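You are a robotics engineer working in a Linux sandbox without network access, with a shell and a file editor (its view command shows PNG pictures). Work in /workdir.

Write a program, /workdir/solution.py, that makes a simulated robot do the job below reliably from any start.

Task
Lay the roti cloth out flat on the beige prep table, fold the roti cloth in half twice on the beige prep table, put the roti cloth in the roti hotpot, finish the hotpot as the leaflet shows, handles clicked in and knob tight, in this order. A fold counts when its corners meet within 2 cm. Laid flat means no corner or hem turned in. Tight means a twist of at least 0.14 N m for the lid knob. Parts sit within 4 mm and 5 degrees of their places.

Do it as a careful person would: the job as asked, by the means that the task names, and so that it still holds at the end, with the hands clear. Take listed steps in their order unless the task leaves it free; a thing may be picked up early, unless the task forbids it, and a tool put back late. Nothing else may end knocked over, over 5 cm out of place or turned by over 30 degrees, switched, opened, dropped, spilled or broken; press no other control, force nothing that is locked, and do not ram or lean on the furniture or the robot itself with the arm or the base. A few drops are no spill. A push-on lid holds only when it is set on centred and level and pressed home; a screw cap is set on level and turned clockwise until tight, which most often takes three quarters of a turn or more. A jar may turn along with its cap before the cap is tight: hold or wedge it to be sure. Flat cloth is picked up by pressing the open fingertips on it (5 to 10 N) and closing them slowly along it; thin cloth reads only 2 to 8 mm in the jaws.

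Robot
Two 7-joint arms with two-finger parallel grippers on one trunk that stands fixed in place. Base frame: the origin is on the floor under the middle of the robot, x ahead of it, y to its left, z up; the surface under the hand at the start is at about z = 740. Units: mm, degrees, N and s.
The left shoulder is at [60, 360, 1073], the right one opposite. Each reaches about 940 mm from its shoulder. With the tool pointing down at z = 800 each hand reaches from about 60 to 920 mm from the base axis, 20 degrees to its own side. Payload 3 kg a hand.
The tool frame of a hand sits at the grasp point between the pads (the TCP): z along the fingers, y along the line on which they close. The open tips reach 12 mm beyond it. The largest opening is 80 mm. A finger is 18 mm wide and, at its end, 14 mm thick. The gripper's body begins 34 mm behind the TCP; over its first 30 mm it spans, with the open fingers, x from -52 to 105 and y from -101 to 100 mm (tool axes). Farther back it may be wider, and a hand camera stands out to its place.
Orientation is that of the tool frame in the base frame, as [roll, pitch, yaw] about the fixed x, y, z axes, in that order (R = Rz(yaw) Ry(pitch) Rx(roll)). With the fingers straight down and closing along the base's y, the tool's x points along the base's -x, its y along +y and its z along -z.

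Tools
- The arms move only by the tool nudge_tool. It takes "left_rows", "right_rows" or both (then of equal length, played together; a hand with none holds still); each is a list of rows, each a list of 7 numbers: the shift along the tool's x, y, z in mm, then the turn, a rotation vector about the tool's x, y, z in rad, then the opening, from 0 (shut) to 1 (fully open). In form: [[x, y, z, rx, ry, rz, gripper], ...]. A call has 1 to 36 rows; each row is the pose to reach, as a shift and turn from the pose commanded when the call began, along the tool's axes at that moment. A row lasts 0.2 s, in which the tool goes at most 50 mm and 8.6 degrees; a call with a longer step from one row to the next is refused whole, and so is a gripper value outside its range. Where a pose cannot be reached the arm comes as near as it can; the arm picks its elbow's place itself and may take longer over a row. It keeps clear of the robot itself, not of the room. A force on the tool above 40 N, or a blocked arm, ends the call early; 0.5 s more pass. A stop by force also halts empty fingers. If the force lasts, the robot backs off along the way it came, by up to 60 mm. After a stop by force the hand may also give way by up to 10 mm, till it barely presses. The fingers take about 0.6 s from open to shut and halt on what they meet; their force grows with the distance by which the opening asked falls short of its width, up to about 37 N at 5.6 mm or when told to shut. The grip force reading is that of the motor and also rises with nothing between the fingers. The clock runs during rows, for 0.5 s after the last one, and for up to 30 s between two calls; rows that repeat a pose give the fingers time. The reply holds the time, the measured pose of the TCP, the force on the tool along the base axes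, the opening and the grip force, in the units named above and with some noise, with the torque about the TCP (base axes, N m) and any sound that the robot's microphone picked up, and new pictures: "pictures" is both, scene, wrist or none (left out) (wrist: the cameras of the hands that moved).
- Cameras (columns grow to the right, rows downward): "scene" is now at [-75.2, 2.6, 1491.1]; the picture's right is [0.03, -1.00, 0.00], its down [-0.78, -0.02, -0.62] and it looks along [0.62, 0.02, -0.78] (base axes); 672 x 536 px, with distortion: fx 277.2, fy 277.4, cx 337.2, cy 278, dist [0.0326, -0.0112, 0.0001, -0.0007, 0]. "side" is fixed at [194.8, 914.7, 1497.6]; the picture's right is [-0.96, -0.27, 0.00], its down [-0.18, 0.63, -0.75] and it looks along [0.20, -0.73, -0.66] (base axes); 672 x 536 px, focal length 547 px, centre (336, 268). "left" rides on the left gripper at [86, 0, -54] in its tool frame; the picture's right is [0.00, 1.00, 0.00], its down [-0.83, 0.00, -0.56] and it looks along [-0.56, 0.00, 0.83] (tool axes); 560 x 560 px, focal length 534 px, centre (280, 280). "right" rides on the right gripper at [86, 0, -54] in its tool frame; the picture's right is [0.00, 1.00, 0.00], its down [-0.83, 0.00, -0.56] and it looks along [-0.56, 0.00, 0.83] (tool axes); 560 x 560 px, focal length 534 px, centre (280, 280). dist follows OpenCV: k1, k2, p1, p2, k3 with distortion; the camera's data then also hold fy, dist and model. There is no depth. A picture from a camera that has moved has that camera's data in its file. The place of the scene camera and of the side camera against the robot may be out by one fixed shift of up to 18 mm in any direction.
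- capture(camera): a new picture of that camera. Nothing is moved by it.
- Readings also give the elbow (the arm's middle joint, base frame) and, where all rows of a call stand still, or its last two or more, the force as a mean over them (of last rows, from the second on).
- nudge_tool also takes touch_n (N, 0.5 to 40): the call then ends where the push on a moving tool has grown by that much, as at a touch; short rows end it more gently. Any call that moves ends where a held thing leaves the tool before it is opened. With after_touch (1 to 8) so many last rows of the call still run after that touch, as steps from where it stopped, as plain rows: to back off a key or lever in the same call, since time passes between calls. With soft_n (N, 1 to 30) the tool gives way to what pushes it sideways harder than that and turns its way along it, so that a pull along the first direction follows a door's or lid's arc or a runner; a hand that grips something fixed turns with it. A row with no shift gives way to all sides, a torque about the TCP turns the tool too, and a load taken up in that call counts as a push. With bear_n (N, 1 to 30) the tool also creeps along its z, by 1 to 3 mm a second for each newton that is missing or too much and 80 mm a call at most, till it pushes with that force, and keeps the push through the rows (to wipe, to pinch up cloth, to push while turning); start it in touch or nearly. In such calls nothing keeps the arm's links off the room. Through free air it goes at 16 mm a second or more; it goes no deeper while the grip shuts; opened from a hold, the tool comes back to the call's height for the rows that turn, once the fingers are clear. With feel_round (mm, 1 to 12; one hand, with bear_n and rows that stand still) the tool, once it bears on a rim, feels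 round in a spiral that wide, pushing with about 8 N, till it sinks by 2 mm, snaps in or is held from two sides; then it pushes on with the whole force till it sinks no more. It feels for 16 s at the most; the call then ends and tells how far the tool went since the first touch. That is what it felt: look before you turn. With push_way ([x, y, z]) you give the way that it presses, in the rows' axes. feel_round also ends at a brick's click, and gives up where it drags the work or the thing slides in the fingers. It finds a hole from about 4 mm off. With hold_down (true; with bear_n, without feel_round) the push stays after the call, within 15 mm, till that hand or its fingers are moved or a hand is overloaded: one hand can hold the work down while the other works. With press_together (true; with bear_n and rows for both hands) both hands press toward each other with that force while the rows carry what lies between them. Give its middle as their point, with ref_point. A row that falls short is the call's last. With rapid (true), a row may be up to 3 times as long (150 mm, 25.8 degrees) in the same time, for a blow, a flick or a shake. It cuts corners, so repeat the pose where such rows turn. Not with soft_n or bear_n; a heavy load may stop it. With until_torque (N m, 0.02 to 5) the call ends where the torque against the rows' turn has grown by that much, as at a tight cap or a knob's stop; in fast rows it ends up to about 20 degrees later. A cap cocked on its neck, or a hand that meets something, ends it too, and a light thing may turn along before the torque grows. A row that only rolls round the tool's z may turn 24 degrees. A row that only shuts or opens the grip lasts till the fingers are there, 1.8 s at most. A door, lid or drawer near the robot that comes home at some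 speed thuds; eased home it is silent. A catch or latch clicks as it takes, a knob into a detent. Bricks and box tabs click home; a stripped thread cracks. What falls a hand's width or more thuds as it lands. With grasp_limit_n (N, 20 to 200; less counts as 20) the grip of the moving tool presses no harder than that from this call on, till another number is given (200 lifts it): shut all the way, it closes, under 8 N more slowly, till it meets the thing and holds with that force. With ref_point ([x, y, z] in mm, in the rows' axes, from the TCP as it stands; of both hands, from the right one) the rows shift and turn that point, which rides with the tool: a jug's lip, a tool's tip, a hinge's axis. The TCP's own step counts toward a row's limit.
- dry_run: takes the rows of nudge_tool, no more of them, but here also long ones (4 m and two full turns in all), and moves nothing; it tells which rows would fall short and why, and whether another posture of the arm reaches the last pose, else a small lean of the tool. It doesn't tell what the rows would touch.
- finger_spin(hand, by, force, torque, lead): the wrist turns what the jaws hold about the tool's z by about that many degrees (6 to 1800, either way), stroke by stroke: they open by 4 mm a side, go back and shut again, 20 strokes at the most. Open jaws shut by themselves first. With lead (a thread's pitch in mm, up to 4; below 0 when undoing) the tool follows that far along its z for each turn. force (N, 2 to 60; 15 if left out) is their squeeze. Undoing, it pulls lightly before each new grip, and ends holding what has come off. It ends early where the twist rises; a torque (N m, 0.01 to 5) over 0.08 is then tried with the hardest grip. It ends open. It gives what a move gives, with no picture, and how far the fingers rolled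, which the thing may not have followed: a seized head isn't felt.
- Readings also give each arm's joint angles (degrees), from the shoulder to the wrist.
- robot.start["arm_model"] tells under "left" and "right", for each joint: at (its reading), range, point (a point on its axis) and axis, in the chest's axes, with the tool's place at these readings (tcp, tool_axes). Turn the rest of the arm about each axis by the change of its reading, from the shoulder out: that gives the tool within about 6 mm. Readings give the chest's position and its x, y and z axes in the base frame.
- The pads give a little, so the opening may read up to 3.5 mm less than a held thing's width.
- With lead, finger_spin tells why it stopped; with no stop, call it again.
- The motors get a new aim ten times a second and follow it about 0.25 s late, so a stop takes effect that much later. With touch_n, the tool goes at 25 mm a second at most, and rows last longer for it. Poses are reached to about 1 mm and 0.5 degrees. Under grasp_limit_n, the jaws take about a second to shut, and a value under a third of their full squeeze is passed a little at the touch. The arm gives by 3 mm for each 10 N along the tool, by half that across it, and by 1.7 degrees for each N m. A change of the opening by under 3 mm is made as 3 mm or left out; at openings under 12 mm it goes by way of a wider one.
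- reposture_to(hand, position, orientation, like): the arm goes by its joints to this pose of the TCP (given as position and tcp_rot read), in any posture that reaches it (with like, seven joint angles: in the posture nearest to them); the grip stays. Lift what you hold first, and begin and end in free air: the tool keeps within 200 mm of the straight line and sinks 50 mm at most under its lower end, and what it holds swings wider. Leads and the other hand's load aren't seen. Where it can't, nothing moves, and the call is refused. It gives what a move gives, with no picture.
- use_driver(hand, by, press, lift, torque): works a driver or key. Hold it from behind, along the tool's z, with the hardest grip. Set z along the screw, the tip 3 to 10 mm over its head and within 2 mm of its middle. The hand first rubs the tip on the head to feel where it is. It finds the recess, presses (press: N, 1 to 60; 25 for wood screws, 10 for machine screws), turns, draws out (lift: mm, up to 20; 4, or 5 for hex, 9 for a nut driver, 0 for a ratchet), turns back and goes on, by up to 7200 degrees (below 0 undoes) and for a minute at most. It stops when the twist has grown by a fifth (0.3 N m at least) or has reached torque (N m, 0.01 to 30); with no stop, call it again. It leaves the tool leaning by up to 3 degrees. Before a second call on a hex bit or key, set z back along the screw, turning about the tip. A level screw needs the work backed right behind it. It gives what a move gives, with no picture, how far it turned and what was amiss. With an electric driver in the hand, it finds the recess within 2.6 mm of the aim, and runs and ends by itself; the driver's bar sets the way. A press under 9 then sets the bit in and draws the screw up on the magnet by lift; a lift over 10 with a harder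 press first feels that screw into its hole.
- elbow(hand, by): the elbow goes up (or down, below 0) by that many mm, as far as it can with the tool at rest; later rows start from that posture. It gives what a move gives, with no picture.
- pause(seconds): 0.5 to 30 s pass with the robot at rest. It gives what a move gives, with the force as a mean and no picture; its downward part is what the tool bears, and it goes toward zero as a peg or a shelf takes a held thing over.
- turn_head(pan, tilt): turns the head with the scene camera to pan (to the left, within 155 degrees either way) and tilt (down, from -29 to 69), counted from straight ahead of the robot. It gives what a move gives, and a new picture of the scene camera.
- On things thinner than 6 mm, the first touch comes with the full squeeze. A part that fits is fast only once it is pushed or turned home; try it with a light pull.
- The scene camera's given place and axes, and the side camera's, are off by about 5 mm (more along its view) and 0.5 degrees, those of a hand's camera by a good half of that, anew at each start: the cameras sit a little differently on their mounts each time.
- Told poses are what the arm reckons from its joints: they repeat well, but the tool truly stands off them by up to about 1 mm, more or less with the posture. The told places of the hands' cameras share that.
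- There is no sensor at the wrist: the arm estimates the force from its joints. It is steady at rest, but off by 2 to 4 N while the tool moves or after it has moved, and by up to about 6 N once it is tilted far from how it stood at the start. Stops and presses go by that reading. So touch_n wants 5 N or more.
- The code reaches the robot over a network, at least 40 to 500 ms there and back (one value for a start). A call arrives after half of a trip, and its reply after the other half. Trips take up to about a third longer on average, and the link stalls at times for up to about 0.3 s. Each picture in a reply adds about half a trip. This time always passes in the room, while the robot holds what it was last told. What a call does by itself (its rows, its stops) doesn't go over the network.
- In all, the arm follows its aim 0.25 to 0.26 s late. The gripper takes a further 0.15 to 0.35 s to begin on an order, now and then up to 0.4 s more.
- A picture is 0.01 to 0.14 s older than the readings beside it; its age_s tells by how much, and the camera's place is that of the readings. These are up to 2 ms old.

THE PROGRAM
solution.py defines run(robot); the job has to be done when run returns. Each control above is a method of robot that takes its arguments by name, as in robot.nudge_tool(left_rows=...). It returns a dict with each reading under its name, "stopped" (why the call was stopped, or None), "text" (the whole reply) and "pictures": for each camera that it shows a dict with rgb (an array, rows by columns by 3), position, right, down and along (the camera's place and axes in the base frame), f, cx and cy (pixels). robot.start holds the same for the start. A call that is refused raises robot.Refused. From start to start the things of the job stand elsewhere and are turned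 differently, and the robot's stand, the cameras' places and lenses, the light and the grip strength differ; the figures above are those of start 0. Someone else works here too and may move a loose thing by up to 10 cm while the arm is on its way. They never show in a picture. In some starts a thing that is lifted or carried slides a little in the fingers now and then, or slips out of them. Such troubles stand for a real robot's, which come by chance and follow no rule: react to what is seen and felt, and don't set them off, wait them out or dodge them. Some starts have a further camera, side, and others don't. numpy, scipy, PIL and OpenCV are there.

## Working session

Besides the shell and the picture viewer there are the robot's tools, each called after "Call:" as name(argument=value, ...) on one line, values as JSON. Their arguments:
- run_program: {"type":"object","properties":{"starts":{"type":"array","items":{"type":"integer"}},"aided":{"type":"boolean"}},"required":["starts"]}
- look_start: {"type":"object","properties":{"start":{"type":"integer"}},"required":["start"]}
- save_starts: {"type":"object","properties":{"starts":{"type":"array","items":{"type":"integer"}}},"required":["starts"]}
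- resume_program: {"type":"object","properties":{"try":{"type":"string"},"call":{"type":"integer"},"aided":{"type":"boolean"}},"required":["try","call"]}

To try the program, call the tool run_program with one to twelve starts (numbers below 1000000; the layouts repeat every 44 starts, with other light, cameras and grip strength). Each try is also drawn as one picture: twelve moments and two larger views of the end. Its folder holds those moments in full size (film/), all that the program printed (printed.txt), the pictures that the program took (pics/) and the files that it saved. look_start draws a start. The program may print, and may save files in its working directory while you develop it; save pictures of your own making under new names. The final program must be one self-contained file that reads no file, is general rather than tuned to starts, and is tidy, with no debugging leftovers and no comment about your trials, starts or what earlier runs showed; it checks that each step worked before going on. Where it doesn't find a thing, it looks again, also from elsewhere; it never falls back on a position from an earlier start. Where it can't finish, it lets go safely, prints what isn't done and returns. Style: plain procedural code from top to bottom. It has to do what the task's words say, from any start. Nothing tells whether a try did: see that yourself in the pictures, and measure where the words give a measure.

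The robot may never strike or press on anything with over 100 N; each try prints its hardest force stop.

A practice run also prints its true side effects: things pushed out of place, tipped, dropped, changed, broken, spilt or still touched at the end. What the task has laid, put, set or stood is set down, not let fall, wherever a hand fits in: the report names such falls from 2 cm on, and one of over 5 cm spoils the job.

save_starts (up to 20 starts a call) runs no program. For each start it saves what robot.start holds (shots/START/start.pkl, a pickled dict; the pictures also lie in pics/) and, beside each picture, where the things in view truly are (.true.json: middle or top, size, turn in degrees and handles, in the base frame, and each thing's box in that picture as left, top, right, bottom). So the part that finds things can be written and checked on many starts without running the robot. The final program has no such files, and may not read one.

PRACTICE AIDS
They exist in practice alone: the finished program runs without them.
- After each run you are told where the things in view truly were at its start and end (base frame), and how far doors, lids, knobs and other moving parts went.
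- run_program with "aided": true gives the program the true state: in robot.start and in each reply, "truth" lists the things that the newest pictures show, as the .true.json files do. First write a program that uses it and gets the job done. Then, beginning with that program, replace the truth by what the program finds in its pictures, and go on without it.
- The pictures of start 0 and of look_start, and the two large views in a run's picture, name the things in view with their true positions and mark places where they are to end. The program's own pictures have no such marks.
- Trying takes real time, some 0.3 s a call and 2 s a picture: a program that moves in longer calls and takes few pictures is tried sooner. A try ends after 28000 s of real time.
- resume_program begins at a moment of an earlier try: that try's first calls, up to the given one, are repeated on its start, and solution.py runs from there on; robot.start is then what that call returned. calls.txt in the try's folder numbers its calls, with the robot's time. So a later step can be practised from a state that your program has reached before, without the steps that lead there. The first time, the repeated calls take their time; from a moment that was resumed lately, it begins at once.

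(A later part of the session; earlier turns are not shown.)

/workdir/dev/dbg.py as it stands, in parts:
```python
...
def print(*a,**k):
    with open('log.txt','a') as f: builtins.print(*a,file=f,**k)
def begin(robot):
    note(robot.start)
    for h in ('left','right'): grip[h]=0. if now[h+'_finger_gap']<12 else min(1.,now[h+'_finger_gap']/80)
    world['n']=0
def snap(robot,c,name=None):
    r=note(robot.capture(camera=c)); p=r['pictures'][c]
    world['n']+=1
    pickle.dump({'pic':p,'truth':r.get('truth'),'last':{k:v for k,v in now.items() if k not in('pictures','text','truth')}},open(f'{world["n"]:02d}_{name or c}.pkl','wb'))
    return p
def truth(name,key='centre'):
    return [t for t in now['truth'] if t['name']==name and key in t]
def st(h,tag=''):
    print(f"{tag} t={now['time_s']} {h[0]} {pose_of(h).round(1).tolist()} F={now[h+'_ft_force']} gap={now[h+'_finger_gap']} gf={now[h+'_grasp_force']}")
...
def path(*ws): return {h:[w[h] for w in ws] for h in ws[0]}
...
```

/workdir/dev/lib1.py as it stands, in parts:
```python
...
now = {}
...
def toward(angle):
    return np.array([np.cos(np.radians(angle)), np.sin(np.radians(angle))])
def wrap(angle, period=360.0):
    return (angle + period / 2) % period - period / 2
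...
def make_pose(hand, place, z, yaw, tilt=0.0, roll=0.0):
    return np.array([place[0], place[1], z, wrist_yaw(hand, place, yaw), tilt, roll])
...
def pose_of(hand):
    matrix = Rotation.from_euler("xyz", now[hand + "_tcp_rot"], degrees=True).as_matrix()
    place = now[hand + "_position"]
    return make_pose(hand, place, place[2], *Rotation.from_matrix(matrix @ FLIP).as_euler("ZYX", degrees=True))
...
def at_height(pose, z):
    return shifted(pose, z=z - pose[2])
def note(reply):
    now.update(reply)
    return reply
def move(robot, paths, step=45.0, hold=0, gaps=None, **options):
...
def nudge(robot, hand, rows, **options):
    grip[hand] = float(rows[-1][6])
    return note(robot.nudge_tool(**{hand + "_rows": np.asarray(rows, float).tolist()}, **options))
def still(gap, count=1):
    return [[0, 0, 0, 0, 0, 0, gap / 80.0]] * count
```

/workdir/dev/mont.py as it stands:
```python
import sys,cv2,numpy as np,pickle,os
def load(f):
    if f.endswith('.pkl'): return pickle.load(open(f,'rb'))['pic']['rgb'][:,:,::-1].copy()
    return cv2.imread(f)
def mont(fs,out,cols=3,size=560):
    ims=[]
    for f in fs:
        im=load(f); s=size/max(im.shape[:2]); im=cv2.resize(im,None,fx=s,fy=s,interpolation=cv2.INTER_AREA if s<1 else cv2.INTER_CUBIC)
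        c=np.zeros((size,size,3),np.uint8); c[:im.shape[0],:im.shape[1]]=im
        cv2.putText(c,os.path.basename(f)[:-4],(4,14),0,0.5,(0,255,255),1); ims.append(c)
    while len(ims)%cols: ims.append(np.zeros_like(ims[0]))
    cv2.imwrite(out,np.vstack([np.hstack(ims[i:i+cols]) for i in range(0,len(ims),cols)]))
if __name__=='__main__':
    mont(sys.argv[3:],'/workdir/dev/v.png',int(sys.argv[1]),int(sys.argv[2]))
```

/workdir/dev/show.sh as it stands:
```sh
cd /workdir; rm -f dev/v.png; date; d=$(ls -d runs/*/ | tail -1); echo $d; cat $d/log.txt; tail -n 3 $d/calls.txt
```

View /workdir/start0/pics/000_scene.png

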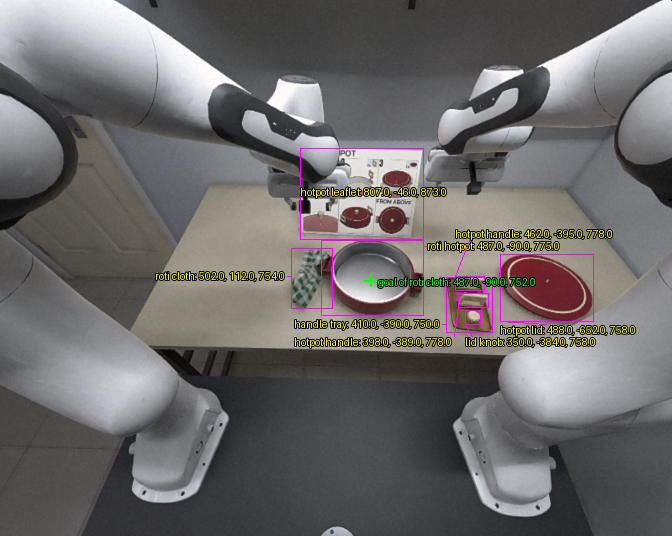

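```bash
cd /workdir; ls runs/004_start0; ls runs/031_start7; tail -n 12 runs/031_start7/calls.txt; cat shots/7/pics/*scene*.true.json | head -150
```

```text
01_leaf.pkl
02_leaf1.pkl
03_leaf2.pkl
04_leaf3.pkl
05_tray_top.pkl
06_tray_ob.pkl
07_tray_side.pkl
08_lid_top.pkl
09_lid_ob.pkl
10_pot_top.pkl
11_slot_top.pkl
12_slot_ob.pkl
13_cloth.pkl
14_scene.pkl
calls.txt
film
film.png
pics
printed.txt
solution.py
01_pinched.pkl
02_pinched.pkl
03_hang.pkl
04_down.pkl
05_laid.pkl
calls.txt
film
film.png
log.txt
pics
printed.txt
solution.py
100 263.9 s nudge_tool
101 264.0 s capture
102 264.2 s capture
103 268.1 s nudge_tool
104 268.3 s capture
105 272.1 s nudge_tool
106 272.2 s capture
107 274.2 s nudge_tool
108 275.5 s nudge_tool
109 278.5 s nudge_tool
110 281.5 s nudge_tool
111 281.6 s capture
{"time_s": 0.0, "things": [{"name": "roti cloth", "centre": [613.0, 219.0, 751.0], "corners": [[489.0, 188.0, 757.0], [721.0, 161.0, 741.0], [706.0, 339.0, 741.0], [500.0, 237.0, 743.0]], "top_z": 779.0, "own_corners": [[511.0, 190.0, 741.0], [590.0, 274.0, 741.0], [706.0, 339.0, 741.0], [706.0, 157.0, 741.0]], "lies_open": 0.36, "box": [277, 241, 326, 293]}, {"name": "beige prep table", "top": [745.0, -80.0, 740.0], "size": [1580.0, 780.0], "yaw": -90.0}, {"name": "roti hotpot", "top": [547.0, -14.0, 752.0], "size": [176.0, 176.0], "yaw": -6.0}, {"name": "roti hotpot", "centre": [547.0, -14.0, 775.0], "size": [264.0, 320.0, 70.0], "yaw": -6.0, "tilt": 0, "foot_top_z": [740.0, 810.0], "box": [320, 243, 426, 319]}, {"name": "hotpot lid", "centre": [605.0, -573.0, 758.0], "size": [264.0, 264.0, 36.0], "yaw": 43.0, "tilt": 0, "foot_top_z": [740.0, 776.0], "box": [504, 256, 601, 323]}, {"name": "lid knob", "centre": [469.0, -280.0, 758.0], "size": [36.0, 36.0, 29.0], "yaw": -89.0, "tilt": 0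, "foot_top_z": [744.0, 773.0], "box": [455, 304, 469, 318]}, {"name": "hotpot handle", "centre": [517.0, -279.0, 778.0], "size": [68.0, 14.0, 62.0], "yaw": -89.0, "tilt": 0, "foot_top_z": [747.0, 809.0], "box": [447, 286, 475, 300]}, {"name": "hotpot handle", "centre": [581.0, -278.0, 778.0], "size": [68.0, 14.0, 62.0], "yaw": -89.0, "tilt": 0, "foot_top_z": [747.0, 809.0], "box": [445, 270, 471, 284]}, {"name": "handle tray", "centre": [529.0, -279.0, 750.0], "size": [110.0, 190.0, 21.0], "yaw": -89.0, "tilt": 0, "foot_top_z": [740.0, 761.0], "box": [436, 273, 481, 326]}, {"name": "hotpot leaflet", "centre": [853.0, 91.0, 873.0], "size": [420.0, 193.0, 265.0], "yaw": -98.0, "tilt": 0, "foot_top_z": [740.0, 1005.0], "box": [289, 146, 417, 249]}]}
```

```bash
cd /workdir; python3 dev/mont.py 3 560 runs/004_start0/0{1,5,6,7,9}*.pkl runs/004_start0/1{1,2}*.pkl runs/004_start0/08*.pkl runs/004_start0/10*.pkl
```

```text
(no output)
```

View /workdir/dev/v.png

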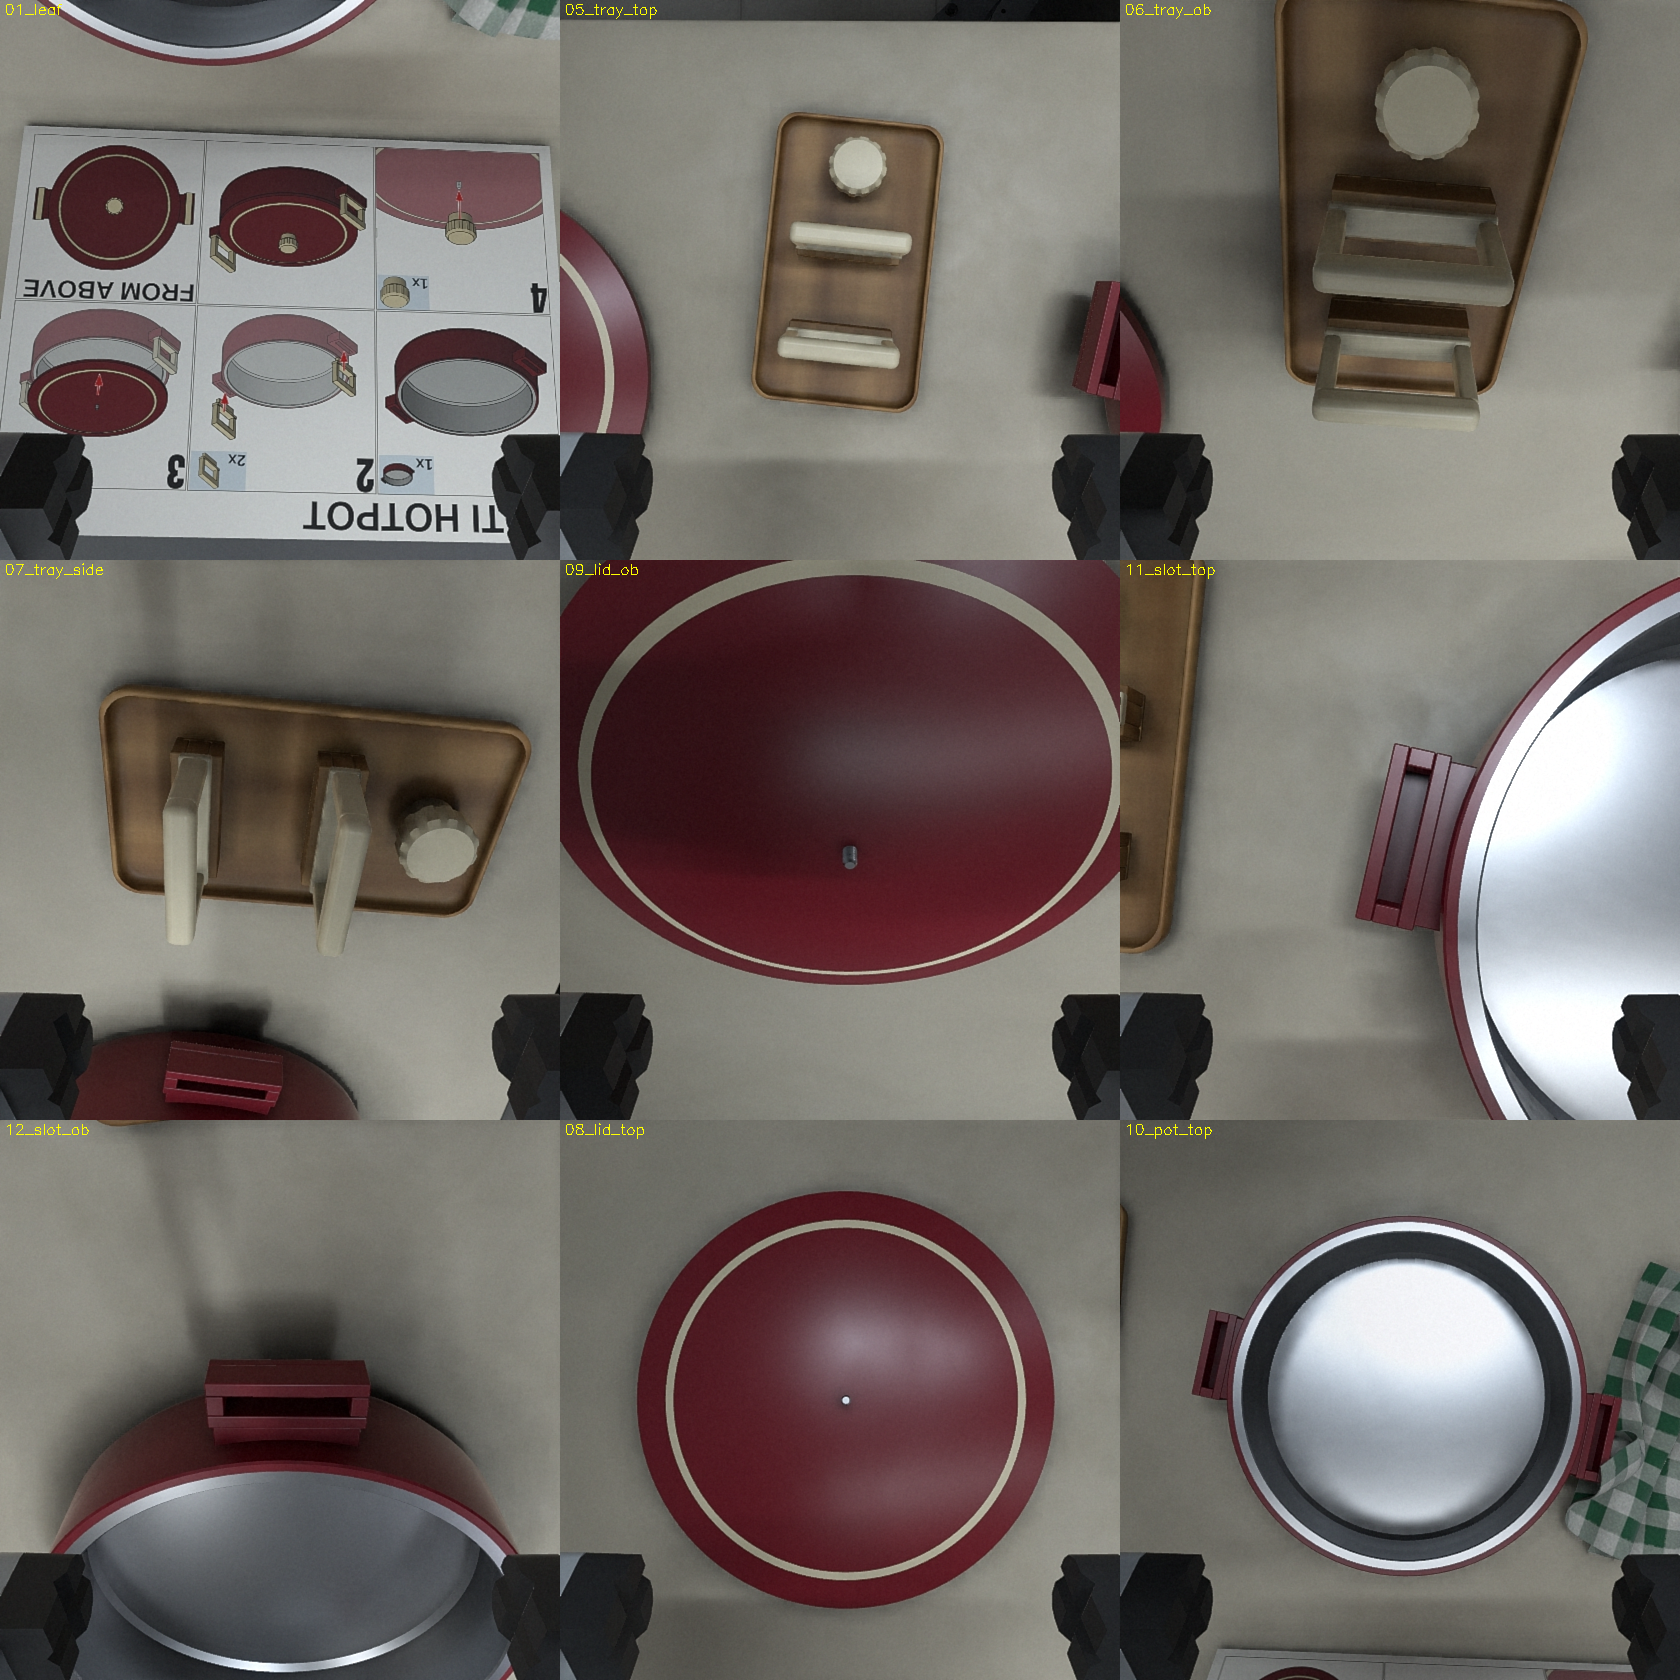

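```bash
cd /workdir; cat > dev/crop.py <<'E'
import sys,cv2,pickle,numpy as np
def crop(f,x,y,w,s):
    im=pickle.load(open(f,'rb'))['pic']['rgb'][:,:,::-1] if f.endswith('pkl') else cv2.imread(f)
    im=cv2.copyMakeBorder(im,0,w,0,w,0)
    c=cv2.resize(im[y:y+w,x:x+w],None,fx=s,fy=s,interpolation=cv2.INTER_CUBIC)
    c=(255*(c/255.)**0.7).astype(np.uint8)
    for k in range(0,800,20):
        if x<=k<x+w: cv2.line(c,(int((k-x)*s),0),(int((k-x)*s),6),(0,255,255),1); cv2.putText(c,str(k),(int((k-x)*s)-10,18),0,.35,(0,255,255),1)
        if y<=k<y+w: cv2.line(c,(0,int((k-y)*s)),(6,int((k-y)*s)),(0,255,255),1); cv2.putText(c,str(k),(8,int((k-y)*s)+4),0,.35,(0,255,255),1)
    return c
if __name__=='__main__':
    a=sys.argv[1:]; ims=[]
    cols=int(a[0]); size=int(a[1]); a=a[2:]
    while a:
        ims.append(cv2.resize(crop(a[0],int(a[1]),int(a[2]),int(a[3]),size/int(a[3])),(size,size))); a=a[4:]
    while len(ims)%cols: ims.append(np.zeros_like(ims[0]))
    cv2.imwrite('/workdir/dev/v.png',np.vstack([np.hstack(ims[i:i+cols]) for i in range(0,len(ims),cols)]))
E
d=runs/004_start0; python3 dev/crop.py 2 700 $d/11_slot_top.pkl 200 170 220 $d/12_slot_ob.pkl 180 180 220 $d/02_leaf1.pkl 0 0 560 $d/04_leaf3.pkl 0 0 560
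```

```text
(no output)
```

View /workdir/dev/v.png

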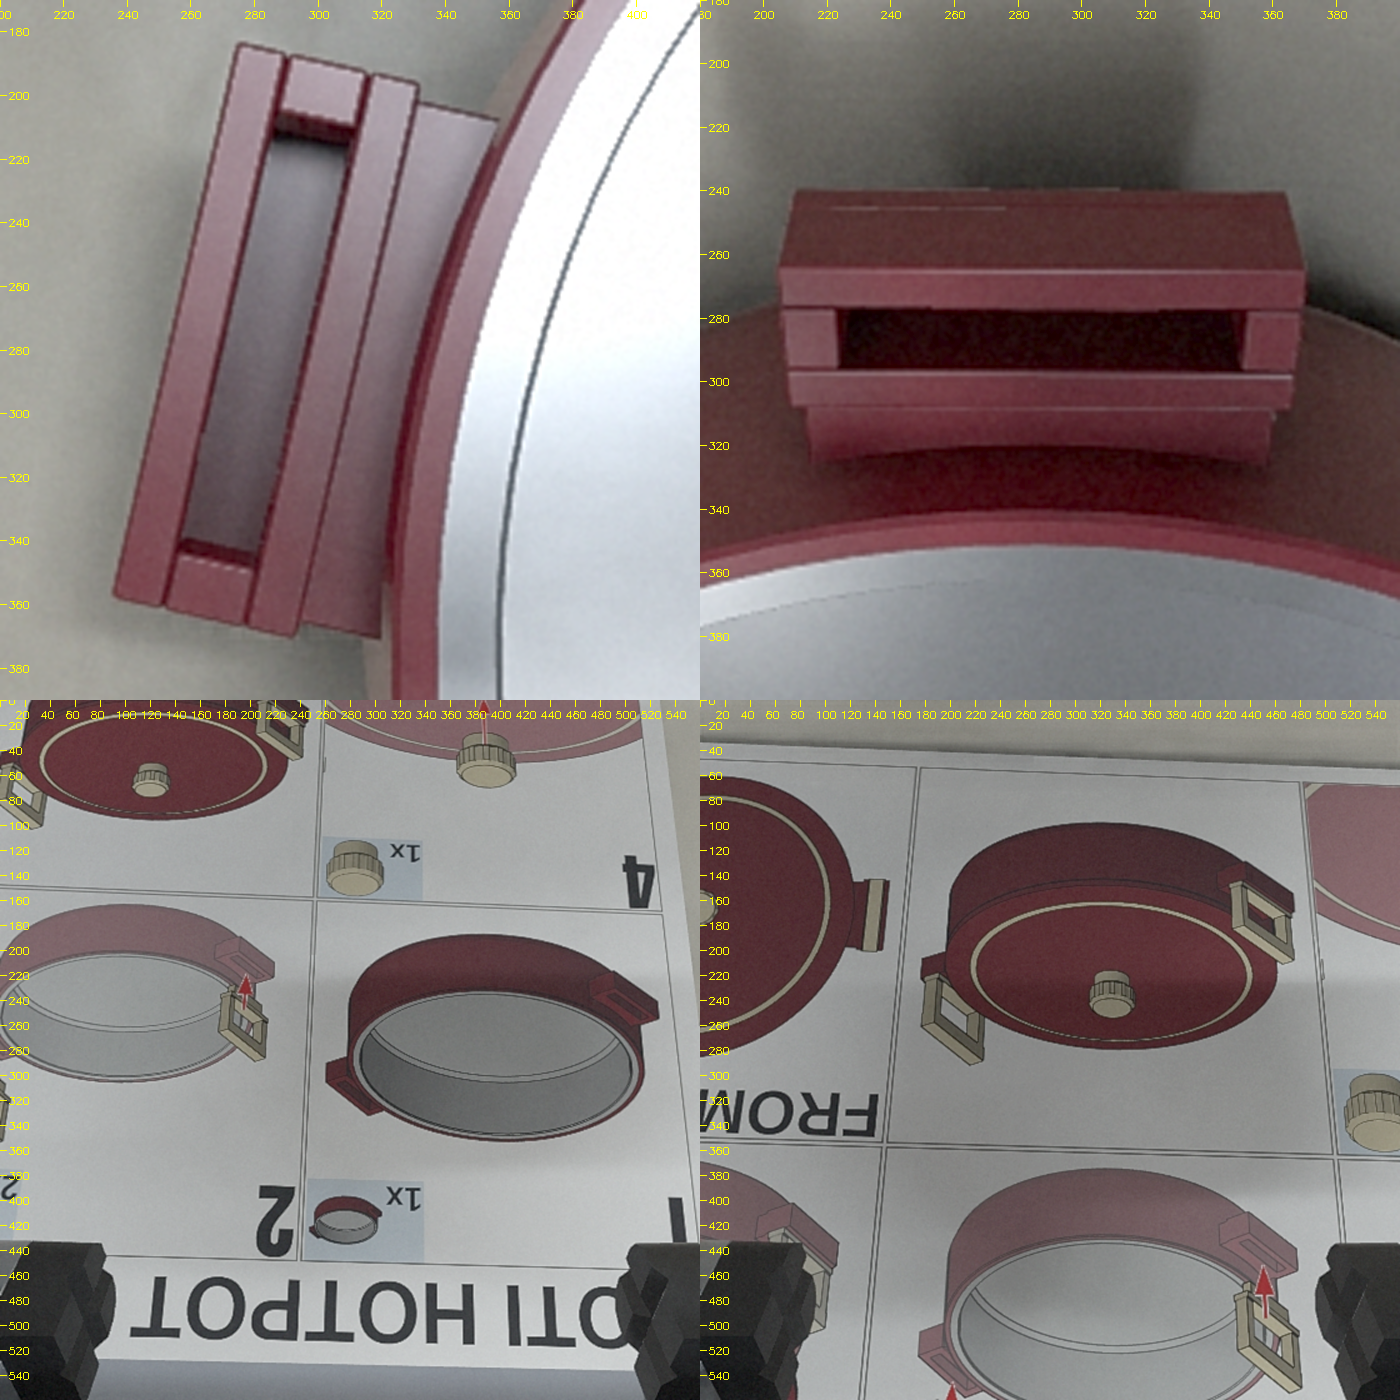

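```bash
cd /workdir; cat > dev/tri.py <<'E'
import pickle,numpy as np
def P(f): return pickle.load(open(f,'rb'))['pic']
def ray(p,u,v):
    d=np.array(p['along'])+np.array(p['right'])*(u-p['cx'])/p['f']+np.array(p['down'])*(v-p['cy'])/p.get('fy',p['f']); return d/np.linalg.norm(d)
def tri(*obs):
    A=np.zeros((3,3));b=np.zeros(3)
    for p,u,v in obs:
        d=ray(p,u,v); M=np.eye(3)-np.outer(d,d); A+=M; b+=M@p['position']
    x=np.linalg.solve(A,b); return x.round(1), round(float(np.linalg.norm(np.cross(x-obs[0][0]['position'],ray(*obs[0])))),2)
def onz(p,u,v,z):
    d=ray(p,u,v); return (p['position']+d*(z-p['position'][2])/d[2]).round(1)
E
python3 - <<'E'
import sys; sys.path.insert(0,'dev')
from tri import *
a=P('runs/004_start0/11_slot_top.pkl'); b=P('runs/004_start0/12_slot_ob.pkl')
print({k:v for k,v in a.items() if k!='rgb'}); print(b['position'],b['along'],b['right'])
for u,w in [((274.5,183),(370,265)),((235.5,357),(205,264)),((332,195.5),(366,308)),((293,371),(208,308)),((286,206.5),(350,278)),((313,212),(350,297)),((281,348),(223.5,296)),((254,342.5),(223.5,277))]:
    print(tri((a,*u),(b,*w)))
for z in (775,780,785): print(onz(b,210,240,z),onz(b,364,241,z))
print(pickle.load(open('runs/004_start0/12_slot_ob.pkl','rb'))['truth'])
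E
d=runs/004_start0; python3 dev/crop.py 2 600 $d/06_tray_ob.pkl 150 150 300 $d/07_tray_side.pkl 130 160 260 $d/09_lid_ob.pkl 260 260 60 $d/05_tray_top.pkl 190 110 280
```

```text
{'position': array([ 454. , -234.3,  989.9]), 'right': array([-4.6e-03,  1.0e+00,  9.0e-04]), 'down': array([1.    , 0.0046, 0.0054]), 'along': array([ 5.4e-03,  9.0e-04, -1.0e+00]), 'f': 533.8, 'cx': 280.0, 'cy': 280.0, 'age_s': 0.035}
[ 429.2 -356.4  972.1] [ 0.1127  0.5473 -0.8293] [-0.9781  0.2083  0.0046]
(array([ 417.9, -236.2,  790.4]), 0.99)
(array([ 482.9, -250.4,  790.2]), 1.08)
(array([ 422.2, -214.6,  789.9]), 1.15)
(array([ 488. , -228.9,  790.2]), 1.13)
(array([ 426.6, -231.8,  790.7]), 1.01)
(array([ 428.2, -221.6,  789.7]), 1.31)
(array([ 479.7, -233.5,  790.1]), 0.88)
(array([ 477.2, -243.4,  791.2]), 1.23)
[ 480.7 -252.6  775. ] [ 417.  -238.3  775. ]
[ 479.4 -255.2  780. ] [ 417.3 -241.3  780. ]
[ 478.1 -257.8  785. ] [ 417.6 -244.3  785. ]
[{'name': 'roti cloth', 'centre': [502.0, 112.0, 754.0], 'corners': [[374.0, 117.0, 746.0], [597.0, 44.0, 751.0], [635.0, 146.0, 741.0], [397.0, 155.0, 742.0]], 'top_z': 803.0, 'own_corners': [[405.0, 108.0, 741.0], [485.0, 157.0, 741.0], [635.0, 146.0, 741.0], [540.0, 54.0, 803.0]], 'lies_open': 0.29}, {'name': 'roti hotpot', 'top': [487.0, -90.0, 752.0], 'size': [176.0, 176.0], 'yaw': 168.0}, {'name': 'roti hotpot', 'centre': [487.0, -90.0, 775.0], 'size': [264.0, 320.0, 70.0], 'yaw': 168.0, 'tilt': 0, 'foot_top_z': [740.0, 810.0]}, {'name': 'hotpot lid', 'centre': [488.0, -652.0, 758.0], 'size': [264.0, 264.0, 36.0], 'yaw': 89.0, 'tilt': 0, 'foot_top_z': [740.0, 776.0]}, {'name': 'lid knob', 'centre': [350.0, -384.0, 758.0], 'size': [36.0, 36.0, 29.0], 'yaw': -96.0, 'tilt': 0, 'foot_top_z': [744.0, 773.0]}, {'name': 'hotpot handle', 'centre':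 [398.0, -389.0, 778.0], 'size': [68.0, 14.0, 62.0], 'yaw': -96.0, 'tilt': 0, 'foot_top_z': [747.0, 809.0]}, {'name': 'hotpot handle', 'centre': [462.0, -395.0, 778.0], 'size': [68.0, 14.0, 62.0], 'yaw': -96.0, 'tilt': 0, 'foot_top_z': [747.0, 809.0]}, {'name': 'handle tray', 'centre': [410.0, -390.0, 750.0], 'size': [110.0, 190.0, 21.0], 'yaw': -96.0, 'tilt': 0, 'foot_top_z': [740.0, 761.0]}, {'name': 'hotpot leaflet', 'centre': [807.0, -46.0, 873.0], 'size': [420.0, 193.0, 265.0], 'yaw': -92.0, 'tilt': 0, 'foot_top_z': [740.0, 1005.0]}]
```

View /workdir/dev/v.png

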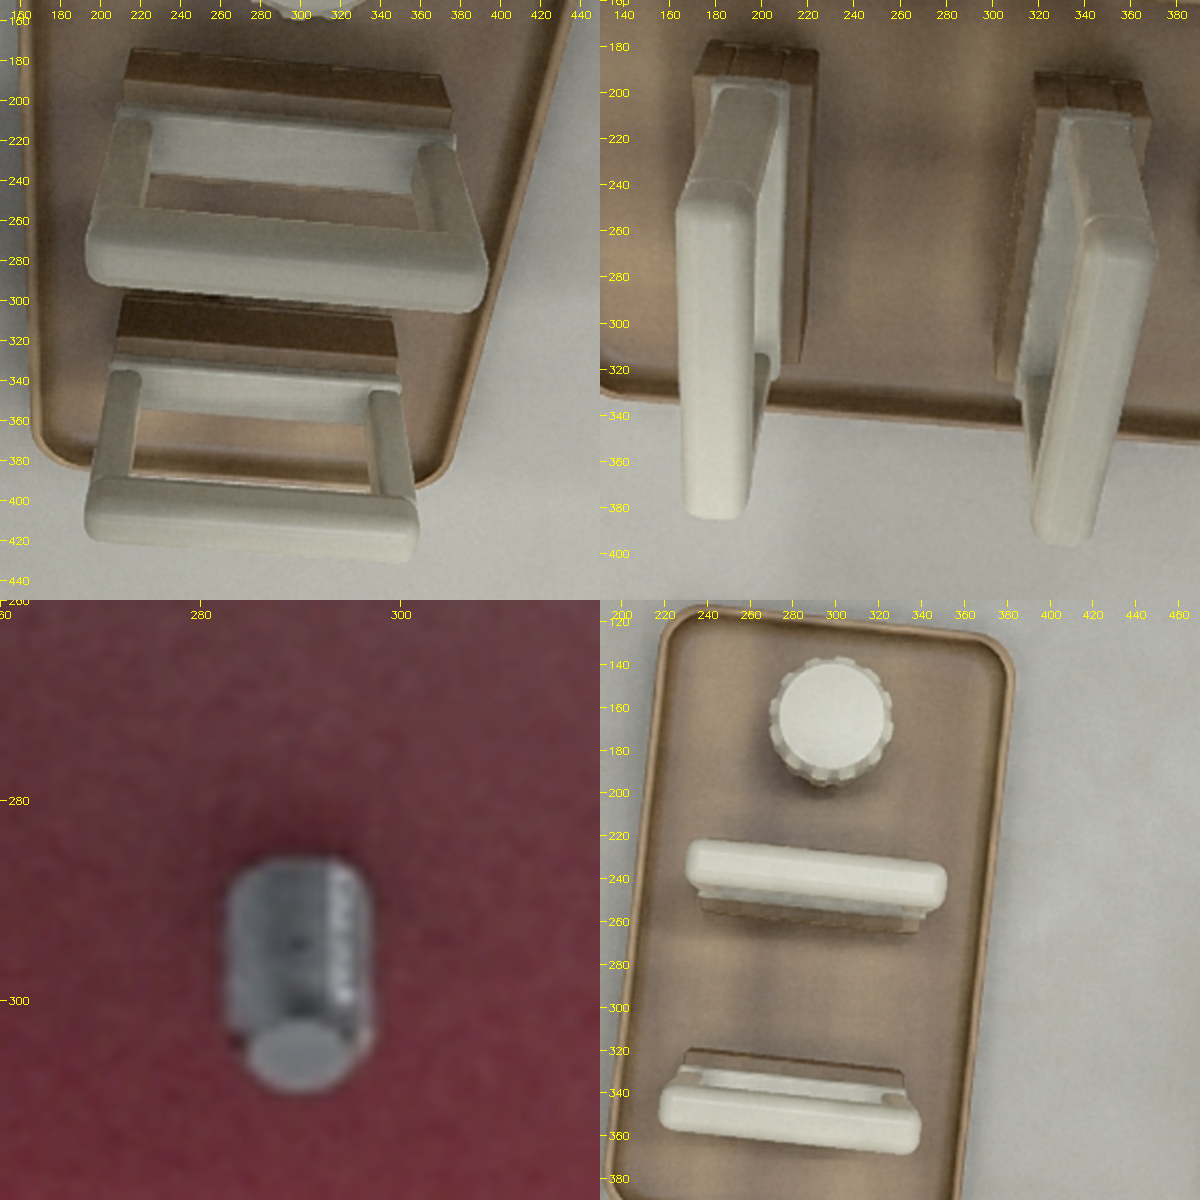

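```bash
cd /workdir; cat > dev/a1.py <<'E'
def tx(): print('   >>',' | '.join(l for l in now['text'].split('\n') if not l.startswith(('left_','right_','time_s','chest','head'))))
def run(robot):
    begin(robot)
    T=now['truth']
    pot=[t for t in T if t['name']=='roti hotpot' and 'centre' in t][0]; P=np.array(pot['centre'][:2])
    hs=truth('hotpot handle'); lid=truth('hotpot lid')[0]; knob=truth('lid knob')[0]
    move(robot,{'left':[make_pose('left',[450,450],1000,-45)]})
    h='right'
    for k,hd in enumerate(hs):
        a=pot['yaw']+90+180*k
        S=P+149*toward(a)
        y0=hd['yaw']%180
        p=make_pose(h,hd['centre'],802,y0)
        move(robot,{h:[at_height(pose_of(h),max(900,pose_of(h)[2])),at_height(p,880),at_height(p,830)]},gaps={h:40})
        snap(robot,h,'pregrasp')
        move(robot,{h:[p]})
        nudge(robot,h,still(0,2)); st(h,'gripped')
        move(robot,{h:[at_height(p,880)]},step=20); st(h,'lifted')
        y1=y0+wrap(a+90-y0,180)
        q=make_pose(h,S,853,y1)
        move(robot,{h:[at_height(q,890),q]}); snap(robot,h,'overslot'); print(truth('hotpot handle'))
        t=now['time_s']
        nudge(robot,h,still(0,10),bear_n=25,feel_round=3); st(h,f'felt {now["time_s"]-t:.1f}'); tx()
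        snap(robot,h,'in'); print(truth('hotpot handle'),truth('roti hotpot'))
        nudge(robot,h,[[0,0,-z,0,0,0,0] for z in (2,4,6,8,10,10,10)]); st(h,'pulled'); tx()
        nudge(robot,h,[[0,0,z,0,0,0,0] for z in (3,3)]); st(h,'back')
        nudge(robot,h,still(35,2)); 
        move(robot,{h:[at_height(pose_of(h),900)]})
    p=make_pose(h,lid['centre'],779.5,0)
    move(robot,{h:[at_height(p,900),at_height(p,800)]},gaps={h:25}); snap(robot,h,'prelid')
    move(robot,{h:[p]},step=8); st(h,'at lid')
    nudge(robot,h,still(0,3)); st(h,'gripped')
    move(robot,{h:[at_height(p,810)]},step=8,hold=3); st(h,'lifted'); snap(robot,h,'lidup'); print(truth('hotpot lid'))
    q=make_pose(h,P,860,0)
    move(robot,{h:[at_height(p,895),at_height(q,895),q]},step=25,hold=3); st(h,'over'); snap(robot,h,'lidover'); print(truth('hotpot lid'))
    t=now['time_s']
    nudge(robot,h,still(0,10),bear_n=10,feel_round=4); st(h,f'felt {now["time_s"]-t:.1f}'); tx()
    nudge(robot,h,still(25,2)); 
    move(robot,{h:[at_height(pose_of(h),920)]}); snap(robot,h,'lidon'); print(truth('hotpot lid')); L=truth('hotpot lid')[0]
    p=make_pose(h,knob['centre'],768,knob['yaw']%180-90)
    move(robot,{h:[at_height(p,920),at_height(p,800),p]},gaps={h:60})
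    nudge(robot,h,still(0,2)); st(h,'gripped')
    q=make_pose(h,L['centre'],L['foot_top_z'][1]+24+5,0)
    move(robot,{h:[at_height(p,900),at_height(q,900),q]}); st(h,'over'); snap(robot,h,'knobover'); print(truth('lid knob'))
    t=now['time_s']
    nudge(robot,h,still(0,10),bear_n=8,feel_round=3); st(h,f'felt {now["time_s"]-t:.1f}'); tx()
    snap(robot,h,'knobon'); print(truth('lid knob'))
    for k in range(2):
        t=now['time_s']
        note(robot.finger_spin(hand=h,by=1200,force=20,torque=0.22,lead=1.0)); st(h,f'spun {now["time_s"]-t:.1f}'); tx()
        snap(robot,h,'spun'); print(truth('lid knob'),truth('hotpot lid'))
    move(robot,{h:[at_height(pose_of(h),950)]},gaps={h:60})
    snap(robot,'scene')
E
cat dev/lib1.py dev/dbg.py dev/a1.py > solution.py
```

```text
(no output)
```

Call:
run_program(starts=[7], aided=true)

```text
start 7: the program ran to its end; ended at 246 s after 51 calls; force stops 0; side effects: none; picture: runs/032_start7/film.png
truly, at the start (base frame, mm): roti cloth middle [613.0, 219.0, 751.0], its own corners [[511.0, 190.0, 741.0], [590.0, 274.0, 741.0], [706.0, 339.0, 741.0], [706.0, 157.0, 741.0]], 36% lying open; beige prep table top [745.0, -80.0, 740.0], turned -90.0 degrees; roti hotpot top [547.0, -14.0, 752.0], turned -6.0 degrees; roti hotpot middle [547.0, -14.0, 775.0], turned -6.0 degrees; hotpot lid middle [605.0, -573.0, 758.0], turned 43.0 degrees; lid knob middle [469.0, -280.0, 758.0], turned -89.0 degrees; hotpot handle middle [517.0, -279.0, 778.0], turned -89.0 degrees; hotpot handle middle [581.0, -278.0, 778.0], turned -89.0 degrees; handle tray middle [529.0, -279.0, 750.0], turned -89.0 degrees; hotpot leaflet middle [853.0, 91.0, 873.0], turned -98.0 degrees
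truly, at the end (base frame, mm): roti cloth middle [613.0, 219.0, 751.0], its own corners [[511.0, 190.0, 741.0], [590.0, 274.0, 741.0], [706.0, 339.0, 741.0], [706.0, 157.0, 741.0]], 36% lying open; beige prep table top [745.0, -80.0, 740.0], turned -90.0 degrees; roti hotpot top [542.0, -18.0, 752.0], turned -12.0 degrees; roti hotpot middle [542.0, -18.0, 775.0], turned -12.0 degrees; hotpot lid middle [541.0, -18.0, 821.0], turned -35.0 degrees; lid knob middle [541.0, -18.0, 845.0], turned -173.0 degrees; hotpot handle middle [572.0, 127.0, 814.0], turned -11.0 degrees; hotpot handle middle [512.0, -164.0, 813.0], turned -11.0 degrees; handle tray middle [530.0, -279.0, 750.0], turned -89.0 degrees; hotpot leaflet middle [853.0, 91.0, 873.0], turned -98.0 degrees
```

```bash
cd /workdir; . dev/show.sh
```

```text
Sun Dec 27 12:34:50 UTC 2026
runs/032_start7/
gripped t=9.5 r [516.3, -278.7, 802.1, 91.3, 0.0, -0.1] F=[-1.8, -0.9, 0.3] gap=11.5 gf=37.9
lifted t=11.2 r [517.0, -278.9, 879.5, 90.7, -0.1, -0.2] F=[-0.4, -0.4, -0.7] gap=11.5 gf=38.5
[{'name': 'hotpot handle', 'centre': [563.0, 135.0, 829.0], 'size': [68.0, 14.0, 62.0], 'yaw': -6.0, 'tilt': 0, 'foot_top_z': [798.0, 860.0]}, {'name': 'hotpot handle', 'centre': [582.0, -278.0, 778.0], 'size': [68.0, 14.0, 62.0], 'yaw': -89.0, 'tilt': 0, 'foot_top_z': [747.0, 809.0]}]
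felt 18.2 t=32.8 r [562.6, 131.5, 838.0, 173.4, 0.0, 0.0] F=[-0.3, 2.3, 8.1] gap=11.5 gf=38.0
   >> right joints allow a turn about the tool's z of: [270.0, -100.0] | the right tool went since the first touch: [1.1, -2.9, 0.0]
[{'name': 'hotpot handle', 'centre': [564.0, 131.0, 814.0], 'size': [68.0, 14.0, 62.0], 'yaw': -7.0, 'tilt': 0, 'foot_top_z': [783.0, 845.0]}, {'name': 'hotpot handle', 'centre': [582.0, -278.0, 778.0], 'size': [68.0, 14.0, 62.0], 'yaw': -89.0, 'tilt': 0, 'foot_top_z': [747.0, 809.0]}] [{'name': 'roti hotpot', 'centre': [547.0, -16.0, 775.0], 'size': [264.0, 320.0, 70.0], 'yaw': -6.0, 'tilt': 0, 'foot_top_z': [740.0, 810.0]}]
pulled t=35.1 r [560.6, 129.5, 842.6, 174.2, -0.2, 0.3] F=[0.1, -0.9, 1.1] gap=11.5 gf=38.3
   >> right joints allow a turn about the tool's z of: [270.0, -100.0]
back t=36.1 r [561.5, 129.8, 840.3, 174.2, -0.2, 0.3] F=[0.5, -0.3, 0.7] gap=11.5 gf=37.3
gripped t=45.6 r [581.2, -278.3, 802.5, 91.0, -0.1, -0.1] F=[0.1, -1.2, 0.8] gap=11.5 gf=38.1
lifted t=47.2 r [580.7, -277.8, 880.0, 91.0, -0.1, -0.2] F=[-0.2, -0.5, -1.5] gap=11.5 gf=37.9
[{'name': 'hotpot handle', 'centre': [562.0, 130.0, 814.0], 'size': [68.0, 14.0, 62.0], 'yaw': -6.0, 'tilt': 0, 'foot_top_z': [783.0, 845.0]}, {'name': 'hotpot handle', 'centre': [532.0, -162.0, 828.0], 'size': [68.0, 14.0, 62.0], 'yaw': -6.0, 'tilt': 0, 'foot_top_z': [797.0, 859.0]}]
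felt 5.0 t=55.6 r [529.6, -165.5, 837.2, 173.9, -0.1, 0.5] F=[-1.6, -3.0, 1.8] gap=11.5 gf=38.0
   >> right joints allow a turn about the tool's z of: [310.0, -100.0] | the right tool went since the first touch: [-2.2, -2.9, -13.8] | heard: snap | stopped in row 10 (right hand): it sank and bears again, or is held from two sides; the commanded pose is now the measured one
[{'name': 'hotpot handle', 'centre': [562.0, 131.0, 814.0], 'size': [68.0, 14.0, 62.0], 'yaw': -6.0, 'tilt': 0, 'foot_top_z': [783.0, 845.0]}, {'name': 'hotpot handle', 'centre': [530.0, -165.0, 813.0], 'size': [68.0, 14.0, 62.0], 'yaw': -6.0, 'tilt': 0, 'foot_top_z': [782.0, 844.0]}] [{'name': 'roti hotpot', 'centre': [546.0, -17.0, 775.0], 'size': [264.0, 320.0, 70.0], 'yaw': -6.0, 'tilt': 0, 'foot_top_z': [740.0, 810.0]}]
pulled t=57.9 r [530.0, -165.7, 845.3, 174.0, -0.1, 0.9] F=[-0.9, -0.5, -3.4] gap=11.5 gf=38.1
   >> right joints allow a turn about the tool's z of: [310.0, -100.0]
back t=59.0 r [529.9, -166.1, 843.4, 174.0, -0.1, 0.5] F=[-1.4, -1.6, -2.6] gap=11.5 gf=36.9
at lid t=69.7 r [605.0, -573.2, 778.7, 0.0, 0.0, 0.0] F=[0.2, -1.1, 1.7] gap=25.5 gf=0.0
gripped t=71.5 r [604.9, -573.2, 778.7, 0.0, 0.0, -0.1] F=[0.2, -1.6, 1.9] gap=5.3 gf=37.6
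lifted t=73.8 r [605.4, -572.8, 810.2, -0.0, 0.0, 0.0] F=[-0.5, -1.2, -3.5] gap=5.3 gf=38.0
[{'name': 'hotpot lid', 'centre': [606.0, -572.0, 789.0], 'size': [264.0, 264.0, 36.0], 'yaw': 43.0, 'tilt': 0, 'foot_top_z': [771.0, 807.0]}]
over t=81.3 r [547.1, -13.6, 861.7, 0.0, 0.0, 0.3] F=[-0.4, -0.7, -2.0] gap=5.3 gf=37.8
[{'name': 'hotpot lid', 'centre': [547.0, -13.0, 841.0], 'size': [264.0, 264.0, 36.0], 'yaw': 43.0, 'tilt': 0, 'foot_top_z': [822.0, 860.0]}]
felt 18.3 t=99.6 r [544.8, -14.9, 841.5, -0.2, 0.3, -0.1] F=[0.1, -5.7, 8.7] gap=5.3 gf=37.9
   >> right joints allow a turn about the tool's z of: [120.0, -280.0] | the right tool went since the first touch: [-2.4, -0.9, -4.7]
right off by 4.1 [543.3, -12.7, 917.0, -0.1, 0.4, -0.0] [544.8, -15.0, 920.0, -0.1, 0.4, -0.0] []
[{'name': 'hotpot lid', 'centre': [545.0, -15.0, 821.0], 'size': [264.0, 264.0, 36.0], 'yaw': 48.0, 'tilt': 0, 'foot_top_z': [803.0, 839.0]}]
gripped t=107.7 r [468.8, -280.8, 768.6, 1.2, 0.1, -0.3] F=[-0.1, -1.6, -0.9] gap=35.0 gf=37.8
over t=110.7 r [546.2, -14.8, 868.7, -0.1, -0.3, -0.0] F=[-1.5, -1.1, -0.6] gap=35.0 gf=38.0
[{'name': 'lid knob', 'centre': [547.0, -14.0, 860.0], 'size': [36.0, 36.0, 29.0], 'yaw': -90.0, 'tilt': 0, 'foot_top_z': [845.0, 874.0]}]
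felt 4.3 t=115.0 r [544.8, -15.8, 856.9, -0.1, -0.1, -0.2] F=[0.8, -1.6, 1.4] gap=35.0 gf=37.5
   >> right joints allow a turn about the tool's z of: [120.0, -280.0] | the right tool went since the first touch: [-1.7, -1.0, -5.3] | stopped in row 10 (right hand): it sank and bears again, or is held from two sides; the commanded pose is now the measured one
[{'name': 'lid knob', 'centre': [545.0, -15.0, 848.0], 'size': [36.0, 36.0, 29.0], 'yaw': -90.0, 'tilt': 0, 'foot_top_z': [833.0, 862.0]}]
spun 66.9 t=181.9 r [542.8, -16.6, 857.1, 259.4, 0.6, -0.6] F=[-0.5, -1.3, -0.3] gap=54.0 gf=0.1
   >> fingers rolled: 1000.0 | strokes: 7
[{'name': 'lid knob', 'centre': [542.0, -15.0, 845.0], 'size': [36.0, 36.0, 29.0], 'yaw': -11.0, 'tilt': 0, 'foot_top_z': [830.0, 859.0]}] [{'name': 'hotpot lid', 'centre': [542.0, -15.0, 821.0], 'size': [264.0, 264.0, 36.0], 'yaw': 37.0, 'tilt': 0, 'foot_top_z': [803.0, 839.0]}]
spun 61.7 t=243.6 r [541.3, -19.1, 856.9, 259.1, 0.4, -0.3] F=[0.3, -0.3, 0.6] gap=54.3 gf=0.0
   >> fingers rolled: 541.0 | strokes: 7
[{'name': 'lid knob', 'centre': [541.0, -18.0, 845.0], 'size': [36.0, 36.0, 29.0], 'yaw': -173.0, 'tilt': 0, 'foot_top_z': [830.0, 859.0]}] [{'name': 'hotpot lid', 'centre': [541.0, -18.0, 821.0], 'size': [264.0, 264.0, 36.0], 'yaw': -35.0, 'tilt': 0, 'foot_top_z': [803.0, 839.0]}]
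49 243.7 s capture
50 245.2 s nudge_tool
51 245.4 s capture
```

```bash
cd /workdir; cat runs/032_start7/calls.txt | tail -n 52 | tr '\n' ';'; cat > dev/a2.py <<'E'
def tx(): print('   >>',' | '.join(l for l in now['text'].split('\n') if not l.startswith(('left_','right_','time_s','chest','head'))))
def roll(robot,h,by,step,gap,**kw):
    n=int(np.ceil(abs(by)/step))
    rows=[[0,0,0,0,0,np.radians(by*(k+1)/n),gap/80] for k in range(n)]+[[0,0,0,0,0,np.radians(by),gap/80]]*2
    t=now['time_s']; nudge(robot,h,rows,**kw); st(h,f'roll {by} {now["time_s"]-t:.1f}s T={now[h+"_torque"]} j7={now[h+"_joint angles"][6]}'); tx()
def run(robot):
    begin(robot); h='right'; st(h); print(now['right_torque'],now['right_joint angles'])
    def kn(): 
        snap(robot,h); print([(t['name'],t['centre'],t['yaw']) for t in now['truth'] if t['name'] in('lid knob','hotpot lid','roti hotpot') and 'centre' in t])
    nudge(robot,h,still(50,2)); roll(robot,h,-220,23,50)
    for k in range(3):
        nudge(robot,h,still(0,1)); roll(robot,h,320,23,0,bear_n=15,until_torque=0.15); kn()
        nudge(robot,h,still(50,1)); roll(robot,h,-320,23,50)
    nudge(robot,h,still(0,1))
    for k in range(14):
        roll(robot,h,15,4,0,bear_n=15); kn()
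        if abs(now['right_torque'][2])>0.6: break
    move(robot,{h:[at_height(pose_of(h),950)]},gaps={h:60})
E
cat dev/lib1.py dev/dbg.py dev/a2.py > solution.py
```

```text
1 2.3 s nudge_tool;2 6.7 s nudge_tool;3 6.9 s capture;4 7.8 s nudge_tool;5 9.5 s nudge_tool;6 11.2 s nudge_tool;7 14.6 s nudge_tool;8 14.7 s capture;9 32.8 s nudge_tool;10 33.0 s capture;11 35.1 s nudge_tool;12 36.1 s nudge_tool;13 37.8 s nudge_tool;14 39.0 s nudge_tool;15 43.1 s nudge_tool;16 43.2 s capture;17 44.2 s nudge_tool;18 45.6 s nudge_tool;19 47.2 s nudge_tool;20 50.6 s nudge_tool;21 50.8 s capture;22 55.6 s nudge_tool;23 55.8 s capture;24 57.9 s nudge_tool;25 59.0 s nudge_tool;26 60.4 s nudge_tool;27 61.6 s nudge_tool;28 68.0 s nudge_tool;29 68.1 s capture;30 69.7 s nudge_tool;31 71.5 s nudge_tool;32 73.8 s nudge_tool;33 73.9 s capture;34 81.3 s nudge_tool;35 81.4 s capture;36 99.6 s nudge_tool;37 101.4 s nudge_tool;38 102.7 s nudge_tool;39 102.8 s capture;40 105.8 s nudge_tool;41 107.7 s nudge_tool;42 110.7 s nudge_tool;43 110.9 s capture;44 115.0 s nudge_tool;45 115.1 s capture;46 181.9 s finger_spin;47 182.1 s capture;48 243.6 s finger_spin;49 243.7 s capture;50 245.2 s nudge_tool;51 245.4 s capture;
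```

Call:
resume_program(try="runs/032_start7", call=45, aided=true)

```text
start 7: the program ran to its end; ended at 192 s after 47 calls; force stops 0; side effects: none; picture: runs/033_start7/film.png
truly, at the start (base frame, mm): roti cloth middle [613.0, 219.0, 751.0], its own corners [[511.0, 190.0, 741.0], [590.0, 274.0, 741.0], [706.0, 339.0, 741.0], [706.0, 157.0, 741.0]], 36% lying open; beige prep table top [745.0, -80.0, 740.0], turned -90.0 degrees; roti hotpot top [547.0, -14.0, 752.0], turned -6.0 degrees; roti hotpot middle [547.0, -14.0, 775.0], turned -6.0 degrees; hotpot lid middle [605.0, -573.0, 758.0], turned 43.0 degrees; lid knob middle [469.0, -280.0, 758.0], turned -89.0 degrees; hotpot handle middle [517.0, -279.0, 778.0], turned -89.0 degrees; hotpot handle middle [581.0, -278.0, 778.0], turned -89.0 degrees; handle tray middle [529.0, -279.0, 750.0], turned -89.0 degrees; hotpot leaflet middle [853.0, 91.0, 873.0], turned -98.0 degrees
truly, at the end (base frame, mm): roti cloth middle [613.0, 219.0, 751.0], its own corners [[511.0, 190.0, 741.0], [590.0, 274.0, 741.0], [706.0, 339.0, 741.0], [706.0, 157.0, 741.0]], 36% lying open; beige prep table top [745.0, -80.0, 740.0], turned -90.0 degrees; roti hotpot top [547.0, -16.0, 752.0], turned -10.0 degrees; roti hotpot middle [547.0, -16.0, 775.0], turned -10.0 degrees; hotpot lid middle [547.0, -16.0, 821.0], turned 48.0 degrees; lid knob middle [547.0, -16.0, 845.0], turned -68.0 degrees; hotpot handle middle [572.0, 131.0, 814.0], turned -9.0 degrees; hotpot handle middle [522.0, -163.0, 813.0], turned -9.0 degrees; handle tray middle [530.0, -279.0, 750.0], turned -89.0 degrees; hotpot leaflet middle [853.0, 91.0, 873.0], turned -98.0 degrees
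```

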